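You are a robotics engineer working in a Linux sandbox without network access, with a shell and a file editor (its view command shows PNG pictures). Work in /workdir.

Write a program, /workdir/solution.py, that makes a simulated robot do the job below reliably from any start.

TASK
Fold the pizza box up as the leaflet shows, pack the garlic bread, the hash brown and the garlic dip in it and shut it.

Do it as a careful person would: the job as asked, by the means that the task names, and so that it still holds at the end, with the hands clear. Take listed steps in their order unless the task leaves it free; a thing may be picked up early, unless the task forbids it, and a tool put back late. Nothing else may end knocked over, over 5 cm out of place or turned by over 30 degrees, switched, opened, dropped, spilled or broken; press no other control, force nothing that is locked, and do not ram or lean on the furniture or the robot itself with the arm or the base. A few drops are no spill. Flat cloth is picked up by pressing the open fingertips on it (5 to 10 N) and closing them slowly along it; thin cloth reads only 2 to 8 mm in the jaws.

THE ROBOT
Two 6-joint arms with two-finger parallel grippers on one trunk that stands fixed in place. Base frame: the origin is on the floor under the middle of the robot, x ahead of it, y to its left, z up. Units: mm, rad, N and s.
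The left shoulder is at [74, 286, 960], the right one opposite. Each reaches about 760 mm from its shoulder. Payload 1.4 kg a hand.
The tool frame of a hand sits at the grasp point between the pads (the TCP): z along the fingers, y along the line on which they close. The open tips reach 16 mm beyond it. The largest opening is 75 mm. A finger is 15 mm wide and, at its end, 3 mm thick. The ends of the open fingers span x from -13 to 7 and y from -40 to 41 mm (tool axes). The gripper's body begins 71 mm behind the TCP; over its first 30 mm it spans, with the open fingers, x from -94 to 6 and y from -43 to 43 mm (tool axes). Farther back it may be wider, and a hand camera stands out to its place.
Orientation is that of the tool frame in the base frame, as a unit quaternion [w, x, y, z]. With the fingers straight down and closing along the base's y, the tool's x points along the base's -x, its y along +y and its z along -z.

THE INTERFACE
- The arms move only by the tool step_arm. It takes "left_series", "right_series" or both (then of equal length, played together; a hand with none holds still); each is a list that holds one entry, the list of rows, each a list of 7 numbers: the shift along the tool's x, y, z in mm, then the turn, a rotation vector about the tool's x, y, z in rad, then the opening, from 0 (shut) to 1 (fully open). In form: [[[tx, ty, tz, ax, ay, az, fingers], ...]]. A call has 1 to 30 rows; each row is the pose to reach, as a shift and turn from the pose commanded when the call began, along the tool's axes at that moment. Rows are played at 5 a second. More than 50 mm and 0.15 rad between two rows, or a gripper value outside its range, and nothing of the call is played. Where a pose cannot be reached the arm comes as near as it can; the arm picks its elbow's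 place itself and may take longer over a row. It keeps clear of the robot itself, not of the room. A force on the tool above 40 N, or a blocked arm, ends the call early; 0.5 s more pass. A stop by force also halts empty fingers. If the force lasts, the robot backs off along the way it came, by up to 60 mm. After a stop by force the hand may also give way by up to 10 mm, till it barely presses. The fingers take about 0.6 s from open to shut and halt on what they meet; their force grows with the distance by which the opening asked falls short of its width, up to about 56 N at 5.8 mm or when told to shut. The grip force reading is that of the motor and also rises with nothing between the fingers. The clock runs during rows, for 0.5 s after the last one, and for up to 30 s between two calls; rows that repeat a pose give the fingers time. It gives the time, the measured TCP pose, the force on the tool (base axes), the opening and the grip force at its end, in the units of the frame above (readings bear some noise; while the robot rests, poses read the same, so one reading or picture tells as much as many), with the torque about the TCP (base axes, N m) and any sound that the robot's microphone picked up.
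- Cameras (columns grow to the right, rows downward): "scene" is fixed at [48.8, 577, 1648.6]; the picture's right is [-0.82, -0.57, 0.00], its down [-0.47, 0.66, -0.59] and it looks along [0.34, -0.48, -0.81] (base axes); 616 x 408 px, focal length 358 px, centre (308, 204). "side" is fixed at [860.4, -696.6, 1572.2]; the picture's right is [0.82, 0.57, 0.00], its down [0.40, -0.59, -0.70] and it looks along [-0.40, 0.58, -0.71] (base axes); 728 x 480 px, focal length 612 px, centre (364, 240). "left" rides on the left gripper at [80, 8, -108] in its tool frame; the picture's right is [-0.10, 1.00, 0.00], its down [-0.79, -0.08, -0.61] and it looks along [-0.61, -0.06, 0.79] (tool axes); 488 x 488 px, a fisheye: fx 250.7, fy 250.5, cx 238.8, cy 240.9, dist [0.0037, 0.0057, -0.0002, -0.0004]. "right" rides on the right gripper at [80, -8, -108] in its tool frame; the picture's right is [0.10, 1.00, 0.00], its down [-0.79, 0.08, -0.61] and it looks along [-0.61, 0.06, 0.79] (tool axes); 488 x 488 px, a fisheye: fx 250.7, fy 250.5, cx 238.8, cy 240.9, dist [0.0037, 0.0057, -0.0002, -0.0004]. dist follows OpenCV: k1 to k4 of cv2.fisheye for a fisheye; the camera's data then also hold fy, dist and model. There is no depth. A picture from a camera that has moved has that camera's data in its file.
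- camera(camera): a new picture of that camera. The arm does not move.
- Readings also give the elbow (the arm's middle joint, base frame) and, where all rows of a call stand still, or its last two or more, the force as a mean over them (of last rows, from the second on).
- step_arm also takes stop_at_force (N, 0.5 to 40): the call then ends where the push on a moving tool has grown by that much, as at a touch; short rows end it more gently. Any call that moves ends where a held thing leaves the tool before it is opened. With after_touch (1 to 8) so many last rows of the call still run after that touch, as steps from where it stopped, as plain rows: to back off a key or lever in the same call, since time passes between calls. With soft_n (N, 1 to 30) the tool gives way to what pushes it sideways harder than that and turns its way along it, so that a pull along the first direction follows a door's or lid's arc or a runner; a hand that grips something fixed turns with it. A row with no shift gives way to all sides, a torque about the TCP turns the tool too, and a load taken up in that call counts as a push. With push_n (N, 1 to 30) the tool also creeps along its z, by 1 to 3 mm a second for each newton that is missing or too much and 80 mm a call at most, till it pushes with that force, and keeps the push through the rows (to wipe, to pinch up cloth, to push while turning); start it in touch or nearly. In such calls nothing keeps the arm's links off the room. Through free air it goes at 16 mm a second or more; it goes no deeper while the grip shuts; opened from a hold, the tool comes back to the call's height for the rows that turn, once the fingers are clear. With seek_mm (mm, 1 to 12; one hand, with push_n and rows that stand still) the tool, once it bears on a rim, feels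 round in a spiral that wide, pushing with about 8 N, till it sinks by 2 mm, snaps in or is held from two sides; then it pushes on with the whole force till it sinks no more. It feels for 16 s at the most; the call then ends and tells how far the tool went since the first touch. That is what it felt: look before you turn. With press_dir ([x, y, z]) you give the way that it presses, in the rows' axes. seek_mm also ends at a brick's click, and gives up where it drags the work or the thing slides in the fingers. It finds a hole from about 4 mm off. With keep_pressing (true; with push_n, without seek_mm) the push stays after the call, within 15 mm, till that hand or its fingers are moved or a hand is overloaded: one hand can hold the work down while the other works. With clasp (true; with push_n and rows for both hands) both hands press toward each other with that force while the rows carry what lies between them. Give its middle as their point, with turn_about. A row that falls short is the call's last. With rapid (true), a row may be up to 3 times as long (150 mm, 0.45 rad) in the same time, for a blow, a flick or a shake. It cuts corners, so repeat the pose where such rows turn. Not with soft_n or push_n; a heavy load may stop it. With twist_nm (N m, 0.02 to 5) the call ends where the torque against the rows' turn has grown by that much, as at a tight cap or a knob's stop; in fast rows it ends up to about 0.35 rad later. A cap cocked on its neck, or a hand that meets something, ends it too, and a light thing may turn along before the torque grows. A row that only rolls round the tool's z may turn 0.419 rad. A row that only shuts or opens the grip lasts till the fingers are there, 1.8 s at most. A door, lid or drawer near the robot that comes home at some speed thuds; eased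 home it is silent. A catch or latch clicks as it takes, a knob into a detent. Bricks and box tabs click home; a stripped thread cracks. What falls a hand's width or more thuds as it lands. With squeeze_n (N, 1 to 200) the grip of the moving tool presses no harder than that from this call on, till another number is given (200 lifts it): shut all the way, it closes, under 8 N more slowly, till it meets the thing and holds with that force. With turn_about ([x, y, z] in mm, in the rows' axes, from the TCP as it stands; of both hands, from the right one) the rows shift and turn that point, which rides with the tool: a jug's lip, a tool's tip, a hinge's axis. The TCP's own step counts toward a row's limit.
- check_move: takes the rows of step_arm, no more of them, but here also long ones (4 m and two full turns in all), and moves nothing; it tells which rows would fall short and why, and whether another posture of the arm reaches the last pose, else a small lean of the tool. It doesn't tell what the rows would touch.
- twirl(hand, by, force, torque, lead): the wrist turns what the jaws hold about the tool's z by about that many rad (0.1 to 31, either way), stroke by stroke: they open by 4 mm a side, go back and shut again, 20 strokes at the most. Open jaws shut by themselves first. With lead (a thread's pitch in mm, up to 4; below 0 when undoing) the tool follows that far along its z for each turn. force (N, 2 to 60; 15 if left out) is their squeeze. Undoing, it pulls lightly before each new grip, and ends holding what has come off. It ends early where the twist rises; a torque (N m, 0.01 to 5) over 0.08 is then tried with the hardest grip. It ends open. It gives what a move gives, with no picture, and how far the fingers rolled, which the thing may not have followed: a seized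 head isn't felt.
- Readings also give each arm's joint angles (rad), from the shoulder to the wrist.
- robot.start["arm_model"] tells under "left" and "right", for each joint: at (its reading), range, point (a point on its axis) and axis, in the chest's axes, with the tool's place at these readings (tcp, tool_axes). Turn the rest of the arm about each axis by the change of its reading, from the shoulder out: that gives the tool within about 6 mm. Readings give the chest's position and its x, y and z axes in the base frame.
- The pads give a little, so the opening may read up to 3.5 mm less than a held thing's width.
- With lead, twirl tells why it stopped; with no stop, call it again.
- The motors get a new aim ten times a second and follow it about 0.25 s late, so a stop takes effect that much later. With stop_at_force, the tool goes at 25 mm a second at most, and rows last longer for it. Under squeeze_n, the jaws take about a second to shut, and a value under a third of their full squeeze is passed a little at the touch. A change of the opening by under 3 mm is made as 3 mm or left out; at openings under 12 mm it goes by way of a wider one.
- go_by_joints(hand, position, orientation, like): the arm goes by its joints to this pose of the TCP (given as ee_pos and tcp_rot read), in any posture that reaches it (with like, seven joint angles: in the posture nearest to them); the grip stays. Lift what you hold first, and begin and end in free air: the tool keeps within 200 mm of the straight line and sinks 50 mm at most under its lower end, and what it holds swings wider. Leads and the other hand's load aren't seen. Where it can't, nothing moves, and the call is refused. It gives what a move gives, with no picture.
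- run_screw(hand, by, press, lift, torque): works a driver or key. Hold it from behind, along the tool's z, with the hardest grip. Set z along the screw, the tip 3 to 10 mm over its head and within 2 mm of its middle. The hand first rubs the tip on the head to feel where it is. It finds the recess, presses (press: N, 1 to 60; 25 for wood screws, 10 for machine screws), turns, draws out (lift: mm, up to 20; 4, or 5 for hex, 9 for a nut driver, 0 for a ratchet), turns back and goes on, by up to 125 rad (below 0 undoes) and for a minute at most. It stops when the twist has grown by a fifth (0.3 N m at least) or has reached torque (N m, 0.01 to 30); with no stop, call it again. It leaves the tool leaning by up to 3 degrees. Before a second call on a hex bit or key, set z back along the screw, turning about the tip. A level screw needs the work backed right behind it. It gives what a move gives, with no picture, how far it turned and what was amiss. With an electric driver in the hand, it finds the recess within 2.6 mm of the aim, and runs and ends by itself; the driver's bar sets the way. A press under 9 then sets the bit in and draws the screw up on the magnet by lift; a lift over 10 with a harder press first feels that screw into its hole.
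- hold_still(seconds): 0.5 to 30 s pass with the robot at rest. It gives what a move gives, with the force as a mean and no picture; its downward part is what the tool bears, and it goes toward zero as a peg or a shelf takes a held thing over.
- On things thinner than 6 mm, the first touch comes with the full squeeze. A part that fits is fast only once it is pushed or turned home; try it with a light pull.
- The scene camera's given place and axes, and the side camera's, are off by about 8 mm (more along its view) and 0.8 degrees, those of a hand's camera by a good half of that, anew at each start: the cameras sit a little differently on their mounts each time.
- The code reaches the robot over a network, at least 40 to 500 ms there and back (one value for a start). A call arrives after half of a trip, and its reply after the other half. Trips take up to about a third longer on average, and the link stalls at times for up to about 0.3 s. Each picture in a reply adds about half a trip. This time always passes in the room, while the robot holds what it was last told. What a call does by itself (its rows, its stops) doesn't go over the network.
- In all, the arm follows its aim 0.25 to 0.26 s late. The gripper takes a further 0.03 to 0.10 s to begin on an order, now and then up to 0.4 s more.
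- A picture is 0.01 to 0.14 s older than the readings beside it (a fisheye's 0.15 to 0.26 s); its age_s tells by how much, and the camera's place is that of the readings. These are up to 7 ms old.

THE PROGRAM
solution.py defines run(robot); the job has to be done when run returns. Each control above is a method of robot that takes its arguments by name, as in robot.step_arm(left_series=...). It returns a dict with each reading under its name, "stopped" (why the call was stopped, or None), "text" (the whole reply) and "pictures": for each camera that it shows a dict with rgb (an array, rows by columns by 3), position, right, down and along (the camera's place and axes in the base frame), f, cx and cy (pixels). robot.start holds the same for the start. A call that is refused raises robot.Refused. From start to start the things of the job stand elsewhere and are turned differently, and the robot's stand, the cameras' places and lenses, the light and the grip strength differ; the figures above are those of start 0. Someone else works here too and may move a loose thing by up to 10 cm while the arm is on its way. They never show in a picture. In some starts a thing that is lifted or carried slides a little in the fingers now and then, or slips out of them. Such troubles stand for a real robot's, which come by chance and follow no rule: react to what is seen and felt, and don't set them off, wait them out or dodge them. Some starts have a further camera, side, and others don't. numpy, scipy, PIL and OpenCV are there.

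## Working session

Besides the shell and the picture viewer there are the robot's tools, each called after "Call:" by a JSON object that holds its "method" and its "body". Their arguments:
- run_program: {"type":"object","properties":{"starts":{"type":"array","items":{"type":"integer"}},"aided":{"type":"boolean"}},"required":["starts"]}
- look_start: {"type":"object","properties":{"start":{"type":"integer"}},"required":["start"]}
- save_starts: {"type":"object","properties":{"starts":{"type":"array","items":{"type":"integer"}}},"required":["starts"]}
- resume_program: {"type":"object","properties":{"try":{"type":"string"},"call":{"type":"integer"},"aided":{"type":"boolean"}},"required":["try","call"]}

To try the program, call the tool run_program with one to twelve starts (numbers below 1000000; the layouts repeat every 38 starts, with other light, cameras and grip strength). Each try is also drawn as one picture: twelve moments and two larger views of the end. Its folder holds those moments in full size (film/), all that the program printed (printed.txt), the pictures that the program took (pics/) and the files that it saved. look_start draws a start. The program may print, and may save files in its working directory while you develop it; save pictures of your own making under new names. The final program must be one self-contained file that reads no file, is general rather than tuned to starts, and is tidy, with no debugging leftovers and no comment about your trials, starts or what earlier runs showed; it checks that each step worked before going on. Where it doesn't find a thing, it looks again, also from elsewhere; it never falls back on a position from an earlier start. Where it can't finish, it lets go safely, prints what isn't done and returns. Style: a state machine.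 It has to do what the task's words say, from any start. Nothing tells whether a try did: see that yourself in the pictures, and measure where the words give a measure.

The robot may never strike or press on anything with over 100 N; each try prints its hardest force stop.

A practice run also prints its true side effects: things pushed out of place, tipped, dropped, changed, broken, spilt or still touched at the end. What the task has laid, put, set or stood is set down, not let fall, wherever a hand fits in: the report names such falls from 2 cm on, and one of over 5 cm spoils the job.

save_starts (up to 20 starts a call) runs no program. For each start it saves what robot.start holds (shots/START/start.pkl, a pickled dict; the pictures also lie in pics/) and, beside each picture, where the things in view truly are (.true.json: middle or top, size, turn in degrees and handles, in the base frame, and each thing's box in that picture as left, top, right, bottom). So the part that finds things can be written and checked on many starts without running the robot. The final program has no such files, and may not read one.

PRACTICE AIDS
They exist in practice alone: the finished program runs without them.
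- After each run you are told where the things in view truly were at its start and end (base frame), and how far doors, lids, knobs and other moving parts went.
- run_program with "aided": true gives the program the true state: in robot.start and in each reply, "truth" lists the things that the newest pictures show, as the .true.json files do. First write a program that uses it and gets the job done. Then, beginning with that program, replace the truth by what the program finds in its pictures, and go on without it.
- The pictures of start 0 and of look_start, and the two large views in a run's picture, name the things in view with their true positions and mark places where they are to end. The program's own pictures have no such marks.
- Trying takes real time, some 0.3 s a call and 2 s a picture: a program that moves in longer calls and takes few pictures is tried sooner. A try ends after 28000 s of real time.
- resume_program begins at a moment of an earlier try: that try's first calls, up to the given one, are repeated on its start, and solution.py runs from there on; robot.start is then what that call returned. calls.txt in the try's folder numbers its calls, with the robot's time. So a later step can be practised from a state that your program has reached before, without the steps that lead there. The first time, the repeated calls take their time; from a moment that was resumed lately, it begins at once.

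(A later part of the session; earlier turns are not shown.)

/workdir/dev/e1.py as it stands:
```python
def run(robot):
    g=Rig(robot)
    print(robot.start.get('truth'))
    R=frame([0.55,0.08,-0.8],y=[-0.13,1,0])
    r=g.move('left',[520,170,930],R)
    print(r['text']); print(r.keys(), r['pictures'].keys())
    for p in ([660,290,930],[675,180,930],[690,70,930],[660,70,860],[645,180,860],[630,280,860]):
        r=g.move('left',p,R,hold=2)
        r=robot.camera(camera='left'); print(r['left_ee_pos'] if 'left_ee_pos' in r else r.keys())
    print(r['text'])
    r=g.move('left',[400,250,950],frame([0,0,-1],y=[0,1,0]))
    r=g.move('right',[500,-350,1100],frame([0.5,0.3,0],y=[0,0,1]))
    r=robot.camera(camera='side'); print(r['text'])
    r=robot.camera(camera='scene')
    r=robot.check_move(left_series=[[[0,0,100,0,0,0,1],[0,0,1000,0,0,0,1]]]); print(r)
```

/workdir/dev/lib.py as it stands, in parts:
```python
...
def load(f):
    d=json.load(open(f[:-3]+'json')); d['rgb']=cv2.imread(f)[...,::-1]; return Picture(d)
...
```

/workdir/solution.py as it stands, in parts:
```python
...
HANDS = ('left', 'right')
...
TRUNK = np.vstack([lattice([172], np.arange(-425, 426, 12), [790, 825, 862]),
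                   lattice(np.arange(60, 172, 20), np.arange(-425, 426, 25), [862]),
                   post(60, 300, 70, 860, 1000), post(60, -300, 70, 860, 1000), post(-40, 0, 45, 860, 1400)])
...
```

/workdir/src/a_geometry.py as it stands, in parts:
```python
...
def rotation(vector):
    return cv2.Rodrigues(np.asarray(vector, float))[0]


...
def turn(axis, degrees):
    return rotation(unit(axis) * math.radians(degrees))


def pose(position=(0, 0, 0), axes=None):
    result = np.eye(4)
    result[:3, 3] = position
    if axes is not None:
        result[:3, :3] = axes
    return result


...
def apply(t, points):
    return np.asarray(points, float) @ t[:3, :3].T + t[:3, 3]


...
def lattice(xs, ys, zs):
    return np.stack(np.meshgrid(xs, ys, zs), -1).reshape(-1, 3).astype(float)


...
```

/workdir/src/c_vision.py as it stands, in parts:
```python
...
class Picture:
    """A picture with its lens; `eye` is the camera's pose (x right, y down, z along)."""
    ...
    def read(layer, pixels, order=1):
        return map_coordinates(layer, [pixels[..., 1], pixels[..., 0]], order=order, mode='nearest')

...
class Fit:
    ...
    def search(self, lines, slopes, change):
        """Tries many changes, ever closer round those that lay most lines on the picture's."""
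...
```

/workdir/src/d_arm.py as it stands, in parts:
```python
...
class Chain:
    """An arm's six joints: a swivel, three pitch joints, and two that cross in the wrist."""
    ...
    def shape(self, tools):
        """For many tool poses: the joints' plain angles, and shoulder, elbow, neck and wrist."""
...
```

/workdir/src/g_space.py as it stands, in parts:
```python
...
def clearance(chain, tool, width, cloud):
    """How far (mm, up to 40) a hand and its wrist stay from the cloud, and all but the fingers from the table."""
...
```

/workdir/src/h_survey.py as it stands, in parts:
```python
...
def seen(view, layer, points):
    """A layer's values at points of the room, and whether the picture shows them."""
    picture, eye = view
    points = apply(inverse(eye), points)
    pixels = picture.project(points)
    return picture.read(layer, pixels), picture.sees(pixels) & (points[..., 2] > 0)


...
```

View /workdir/view/a.png

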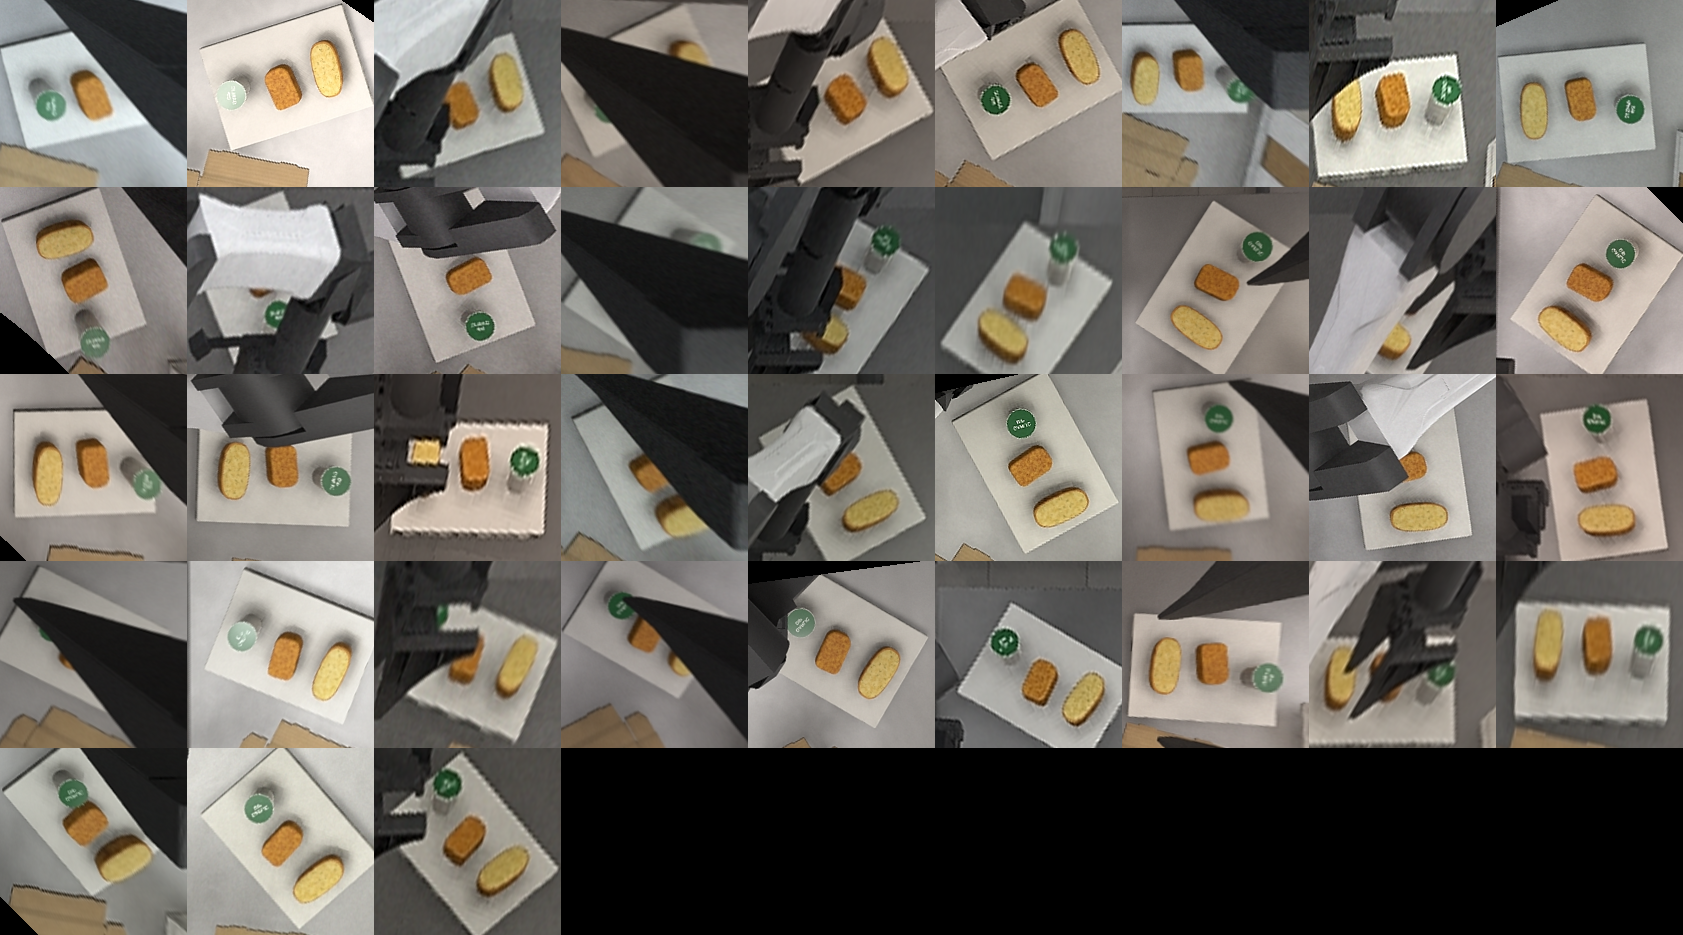

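```bash
cd /workdir; cat > dev/t_food2.py <<'E'
exec(open('/workdir/dev/lib.py').read())
L=pickle.load(open('/workdir/dev/layouts.pkl','rb')); R=pickle.load(open('/workdir/dev/room.pkl','rb')); S={}
for n in range(38):
    st=pickle.load(open(f'/workdir/shots/{n}/start.pkl','rb'))
    for cam in ('side','scene','left'):
        p=Picture(st['pictures'][cam]); eye=R[n]['eyes'].get(cam,p.eye) if cam!='left' else p.eye
        lg=np.log(gaussian_filter(p.rgb,(.6,.6,0))+12); ab=np.dstack([lg[...,0]-lg[...,1],lg[...,1]-lg[...,2]]); m=(p.usable>0)&(p.grey>80); sat=ab[m]; wb=np.median(sat[sat.sum(1)<np.percentile(sat.sum(1),60)],0); ab-=wb
        for k in ('garlic bread','hash brown','garlic dip','pizza box') if cam!='left' else ('pizza box',):
            t=L[n][k]; pts=apply(pose([*t['centre'][:2],t['foot_top_z'][1]],turn(Z,t['yaw'])),lattice(np.linspace(-12,12,5),np.linspace(-8,8,3),[0]))
            v=[np.median(seen((p,eye),ab[...,i],pts)[0]) for i in(0,1)]; g=np.median(seen((p,eye),p.grey,pts)[0])
            if g>75 and np.hypot(*v)>.06: S.setdefault((k,cam),[]).append((*v,np.hypot(*v),np.degrees(np.arctan2(v[1],v[0]))))
np.set_printoptions(precision=2)
for k,v in sorted(S.items()): v=np.array(v); print(k,len(v),'sat',np.percentile(v[:,2],[0,10,50,90,100]),'hue',np.percentile(v[:,3]%360,[0,10,50,90,100]).round())
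E
python3 dev/t_food2.py
```

```text
Traceback (most recent call last):
  File "/workdir/dev/t_food2.py", line 6, in <module>
    p=Picture(st['pictures'][cam]); eye=R[n]['eyes'].get(cam,p.eye) if cam!='left' else p.eye
                                        ^^^^^^^^^^^^^^^^
AttributeError: 'list' object has no attribute 'get'
```

```bash
cd /workdir; cat dev/t_survey.py; sed -i "s/R\[n\]\['eyes'\].get(cam,p.eye)/R[n]['eyes'][cam=='side']/" dev/t_food2.py; python3 dev/t_food2.py
```

```text
exec(open('/workdir/dev/lib.py').read())
L=pickle.load(open('dev/layouts.pkl','rb')); R={}
for i in range(38):
    s=pickle.load(open(f'shots/{i}/start.pkl','rb')); t=L[i]['pizza box']; true=np.array([*t['centre'][:2],t['yaw']])
    class Rb: start=s
    b=Body(Rb); P={c:Picture(s['pictures'][c]) for c in('scene','left','side')}; b.cover_hand('left',P['left']); out=[]; t0=time.time()
    for c in('scene','left'):
        at,sc=find_box((P[c],P[c].eye),{},(420,150,0),(200,250,60)); out+=[at-true,'%.2f'%sc]
    V=[]
    for c in('scene','side'):
        bel=Belief(None); bel.reset('box',true,np.diag([.1,.1,.1])); F=bel.fit(c,P[c],None,{}); V.append((P[c],bel.box()@F.eye)); out.append('%.2f'%F.share)
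    at,sc=find_leaflet(V); print(i,true,*out,at,'%.2f'%sc,'%.1fs'%(time.time()-t0)); R[i]=dict(leaf=at,score=sc,eyes=[v[1] for v in V])
pickle.dump(R,open('dev/room.pkl','wb'))
('garlic bread', 'scene') 32 sat [0.1  0.43 0.52 0.55 0.56] hue [70. 76. 77. 78. 80.]
('garlic bread', 'side') 29 sat [0.4  0.43 0.52 0.54 0.56] hue [75. 76. 76. 78. 79.]
('garlic dip', 'scene') 32 sat [0.1  0.29 0.43 0.5  0.55] hue [138. 140. 142. 144. 155.]
('garlic dip', 'side') 29 sat [0.08 0.19 0.39 0.47 0.54] hue [139. 141. 142. 146. 150.]
('hash brown', 'scene') 31 sat [0.69 0.75 0.9  0.93 0.96] hue [61. 63. 65. 67. 68.]
('hash brown', 'side') 31 sat [0.44 0.71 0.89 0.93 0.95] hue [54. 62. 65. 66. 67.]
('pizza box', 'left') 36 sat [0.24 0.29 0.3  0.3  0.31] hue [58. 59. 62. 63. 64.]
('pizza box', 'scene') 38 sat [0.27 0.29 0.31 0.32 0.33] hue [58. 59. 61. 62. 63.]
('pizza box', 'side') 37 sat [0.28 0.29 0.3  0.32 0.32] hue [58. 59. 62. 63. 63.]
```

```bash
cd /workdir; grep -l check_move runs/*/solution.py dev/*.py | head; cat dev/meet.py; grep -h -A6 -i "check" runs/00[3-9]*/printed.txt runs/01*/printed.txt | cut -c1-400 | head -30; grep -h "would meet" runs/*/printed.txt | cut -c1-260 | sed 's/.*FAILED//' | sort | uniq -c | head -20
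```

```text
runs/003_start0/solution.py
dev/e1.py
exec(open('/workdir/dev/lib.py').read())
import re
SHELF=np.vstack([lattice([172], np.arange(-425, 426, 8), [790, 825, 862]),lattice(np.arange(60, 172, 20), np.arange(-425, 426, 25), [862])])
COL=np.vstack([post(60,300,60,860,1000),post(60,-300,60,860,1000)])
def cl(T,w,C): return clearance(raised(T,300),w,C+[0,0,300])
ok=[]
for f in sorted(glob.glob('/workdir/runs/0[2-9]*/log.pkl')):
    D=pickle.load(open(f,'rb'))
    if 'model' not in D: continue
    ch={k:Chain(D['model'][k],np.array([0,0,960.])) for k in HANDS}
    for e in D['log']:
        t=e['reply']['text']
        if e['name']!='step_arm' or 'cmd' not in e: continue
        h='left' if 'left_series' in e['kw'] else 'right'; rows=np.array(e['kw'][h+'_series'][0])
        k=int(re.search(r'row (\d+):',t).group(1)) if 'would meet' in t else None
        if k is None and ('reach' in t or e['reply']['stopped']): continue
        for j,r in enumerate(rows[:k]):
            T=e['cmd'][h]@pose(r[:3],rotation(r[3:6]))
            if T[0,3]>300: continue
            v=(cl(T,r[6]*75,SHELF),cl(T,r[6]*75,COL),np.degrees(ch[h].shape(T[None])[0][0][2]))
            if k and j>=k-2: print(f[14:26],'REFUSED' if j==k-1 else 'before',np.round(v))
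            else: ok.append(v)
ok=np.array(ok); print(len(ok),np.sort(ok[:,0])[:60:4].round(),np.sort(ok[:,1])[:60:4].round(),np.sort(ok[:,2])[::-1][:60:4].round())
      1    >> left hand out of reach, approached as far as the arm can: row 1 (row 1: the arm would meet the other arm; short by 4.0 mm and 0.0 rad)
      1  the left arm stopped: left hand out of reach, approached as far as the arm can: row 10 (row 10: the arm would meet the robot's body; short by 4.0 mm and 0.122 rad)
      1  the left arm stopped: left hand out of reach, approached as far as the arm can: row 12 (row 12: the arm would meet the robot's body; short by 0.0 mm and 0.122 rad)
      2  the left arm stopped: left hand out of reach, approached as far as the arm can: row 12 (row 12: the arm would meet the robot's body; short by 7.0 mm and 0.14 rad)
      1  the left arm stopped: left hand out of reach, approached as far as the arm can: row 2 (row 2: the arm would meet the robot's body; short by 16.0 mm and 0.017 rad)
      1  the left arm stopped: left hand out of reach, approached as far as the arm can: row 2 (row 2: the arm would meet the robot's body; short by 20.0 mm and 0.017 rad)
      1  the left arm stopped: left hand out of reach, approached as far as the arm can: row 2 (row 2: the arm would meet the robot's body; short by 21.0 mm and 0.0 rad)
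      1  the left arm stopped: left hand out of reach, approached as far as the arm can: row 6 (row 6: the arm would meet the other arm; short by 3.0 mm and 0.0 rad)
      1  the left arm stopped: left hand out of reach, approached as far as the arm can: row 9 (row 9: the arm would meet the robot's body; short by 7.0 mm and 0.0 rad)
      1  the right arm stopped: right hand out of reach, approached as far as the arm can: row 11 (row 11: the arm would meet the robot's body; short by 14.0 mm and 0.035 rad)
      1  the right arm stopped: right hand out of reach, approached as far as the arm can: row 13 (row 13: the arm would meet the robot's body; short by 4.0 mm and 0.0 rad)
```

```bash
cd /workdir; grep -n check_move dev/e1.py; grep -v "^left_\|^right_\|^chest" runs/003_start0/printed.txt | cut -c1-500 | head -30; cat > dev/meet.py <<'E'
exec(open('/workdir/dev/lib.py').read())
ok=[]
for f in sorted(glob.glob('/workdir/runs/0[2-9]*/log.pkl')):
    D=pickle.load(open(f,'rb'))
    if 'model' not in D: continue
    ch={k:Chain(D['model'][k],np.array([0,0,960.])) for k in HANDS}
    for e in D['log']:
        t=e['reply']['text']
        if e['name']!='step_arm' or 'cmd' not in e: continue
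        h='left' if 'left_series' in e['kw'] else 'right'; rows=np.array(e['kw'][h+'_series'][0])
        k=int(re.search(r'row (\d+):',t).group(1)) if 'would meet the robot' in t else None
        if k is None and ('reach' in t or e['reply']['stopped']): continue
        for j,r in enumerate(rows[:k]):
            T=e['cmd'][h]@pose(r[:3],rotation(r[3:6]))
            if not(k and j>=k-2) and (T[0,3]>330 or j%2): continue
            v=clearance(ch[h],T,r[6]*75,TRUNK)
            if k and j>=k-2: print(f[14:26],h,'REFUSED' if j==k-1 else 'before',round(v),T[:3,3],np.degrees(ch[h].shape(T[None])[0][0]),ch[h].shape(T[None])[1][0][3])
            elif T[2,3]>790: ok.append(v)
print(len(ok),np.sort(ok)[:80:4].round())
E
python3 dev/meet.py
```

```text
15:    r=robot.check_move(left_series=[[[0,0,100,0,0,0,1],[0,0,1000,0,0,0,1]]]); print(r)
[{'name': 'pizza box', 'centre': [433.0, 95.0, 741.0], 'size': [203.0, 213.0, 3.0], 'yaw': 11.0, 'tilt': 0, 'foot_top_z': [740.0, 743.0]}, {'name': 'garlic bread', 'centre': [609.0, -292.0, 760.0], 'size': [104.0, 49.0, 21.0], 'yaw': -103.0, 'tilt': 0, 'foot_top_z': [750.0, 771.0]}, {'name': 'pizza box inside', 'top': [432.0, 97.0, 743.0], 'size': [176.0, 176.0], 'yaw': 11.0}, {'name': 'hash brown', 'centre': [526.0, -255.0, 759.0], 'size': [76.0, 48.0, 18.0], 'yaw': -113.0, 'tilt': 0, 'foot_top
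t: 2.2
left joints allow a turn about the tool's z of: [2.443, -1.571]
dict_keys(['stopped', 'text', 't', 'left_ee_pos', 'left_tcp_rot', 'left_force', 'left_moment', 'left_gripper_width', 'left_gripper_force', 'left_joint angles', 'left_elbow', 'right_ee_pos', 'right_tcp_rot', 'right_force', 'right_moment', 'right_gripper_width', 'right_gripper_force', 'right_joint angles', 'right_elbow', "left joints allow a turn about the tool's z of", 'chest position', 'chest axes', 'truth', 'pictures']) dict_keys([])
dict_keys(['stopped', 'text', 'taken', 'truth', 'pictures'])
dict_keys(['stopped', 'text', 'taken', 'truth', 'pictures'])
dict_keys(['stopped', 'text', 'taken', 'truth', 'pictures'])
dict_keys(['stopped', 'text', 'taken', 'truth', 'pictures'])
dict_keys(['stopped', 'text', 'taken', 'truth', 'pictures'])
dict_keys(['stopped', 'text', 'taken', 'truth', 'pictures'])
taken
taken
{'stopped': None, 'text': 'left hand would fall short: row 2 (row 2: joint 2 at its end (1 is at the shoulder); short by 433.0 mm and 0.0 rad; no clear posture reaches the last pose from here)', 'left hand would fall short': 'row 2 (row 2: joint 2 at its end (1 is at the shoulder); short by 433.0 mm and 0.0 rad; no clear posture reaches the last pose from here)', 'truth': [{'name': 'pizza box', 'centre': [433.0, 95.0, 741.0], 'size': [203.0, 213.0, 3.0], 'yaw': 11.0, 'tilt': 0, 'foot_top_z': [74
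023_start17/ left before 4 [233.3 291.2 789.4] [ 13.5  90.1 141.2  51.6  -2.5 -72.5] [233.5 341.8 953.8]
023_start17/ left REFUSED -5 [218.2 292.6 767.8] [ 15.7  87.5 147.3  61.5  -3.  -69.6] [214.7 343.5 932.1]
023_start55/ left before 3 [233.4 292.1 787.9] [ 13.9  89.8 141.4  52.2  -2.5 -72.2] [233.2 342.7 952.3]
023_start55/ left REFUSED -6 [218.2 294.8 766.4] [ 16.6  87.2 147.5  62.2  -3.1 -68.9] [213.9 345.8 930.6]
027_start35/ left before 8 [204.4 289.  889.8] [ 12.6 114.2 130.6  17.6  -1.1 -62.2] [ 211.6  333.9 1055.7]
027_start35/ left REFUSED 1 [204.3 289.1 859.2] [ 12.6 111.  136.2  26.5  -1.1 -62.1] [ 211.6  334.  1025.1]
034_start35/ left before -3 [239.2 317.5 827.6] [ 22.1 117.4 150.3  49.7  -2.6 -80.9] [182.1 349.5 986.8]
034_start35/ left REFUSED -9 [245.6 318.9 804.8] [ 21.6 108.7 152.8  61.   -2.5 -81.5] [188.4 350.8 963.9]
041_start17/ left before -3 [237.6 285.5 830.6] [ -3.8  98.  133.6  43.5  -2.7   6.4] [ 258.2  287.  1001.4]
041_start17/ left REFUSED -3 [237.8 285.5 830.8] [ -2.   97.9 133.5  43.6  -2.9   0.4] [ 258.8  293.1 1001.3]
045_start17/ left before 10 [236.8 276.6 835.1] [ -1.5  95.9 131.1  40.1  -2.6 -14.7] [ 265.4  294.5 1003.7]
045_start17/ left REFUSED 5 [235.5 280.4 834.8] [ -2.1  95.9 131.1  40.1  -2.6  -7.4] [ 265.1  292.4 1003.8]
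045_start35/ left before 5 [224.7 218.  839.9] [-14.2 100.3 134.   43.3  -9.8 -14.4] [ 248.8  252.1 1006.8]
045_start35/ left REFUSED -5 [224.9 224.1 839.3] [-13.5 100.8 134.3  43.4 -10.7  -6.1] [ 248.1  255.  1007. ]
046_start35/ left before 5 [224.7 218.  838.2] [-14.2 100.  134.3  43.9  -9.8 -14.4] [ 248.7  252.1 1005.1]
046_start35/ left REFUSED -3 [224.9 224.1 837.4] [-13.5 100.4 134.6  44.  -10.7  -6.1] [ 248.1  255.  1005. ]
057_start35/ right before 6 [138.4  37.4 940.6] [ 91.9  93.6 113.1  54.7 -24.7 -30.1] [  50.6  -16.2 1078.5]
057_start35/ right REFUSED -33 [ 98.2  39.8 951.1] [102.2  93.6 113.3  54.6 -33.6 -27.6] [   0.3  -23.2 1077.8]
058_start35/ right before -11 [ 136.   100.8 1087.8] [ 94.3  75.9  59.9   9.1 -25.6 -58.2] [  33.4   57.1 1218.9]
058_start35/ right REFUSED -18 [ 130.    77.1 1073.8] [ 95.6  81.8  70.1  12.8 -26.1 -56.8] [  27.4   33.7 1205. ]
1092 [-2.  1.  3.  5.  6.  7.  8.  9. 10. 10. 12. 13. 14. 14. 14. 15. 15. 16. 16. 16.]
```

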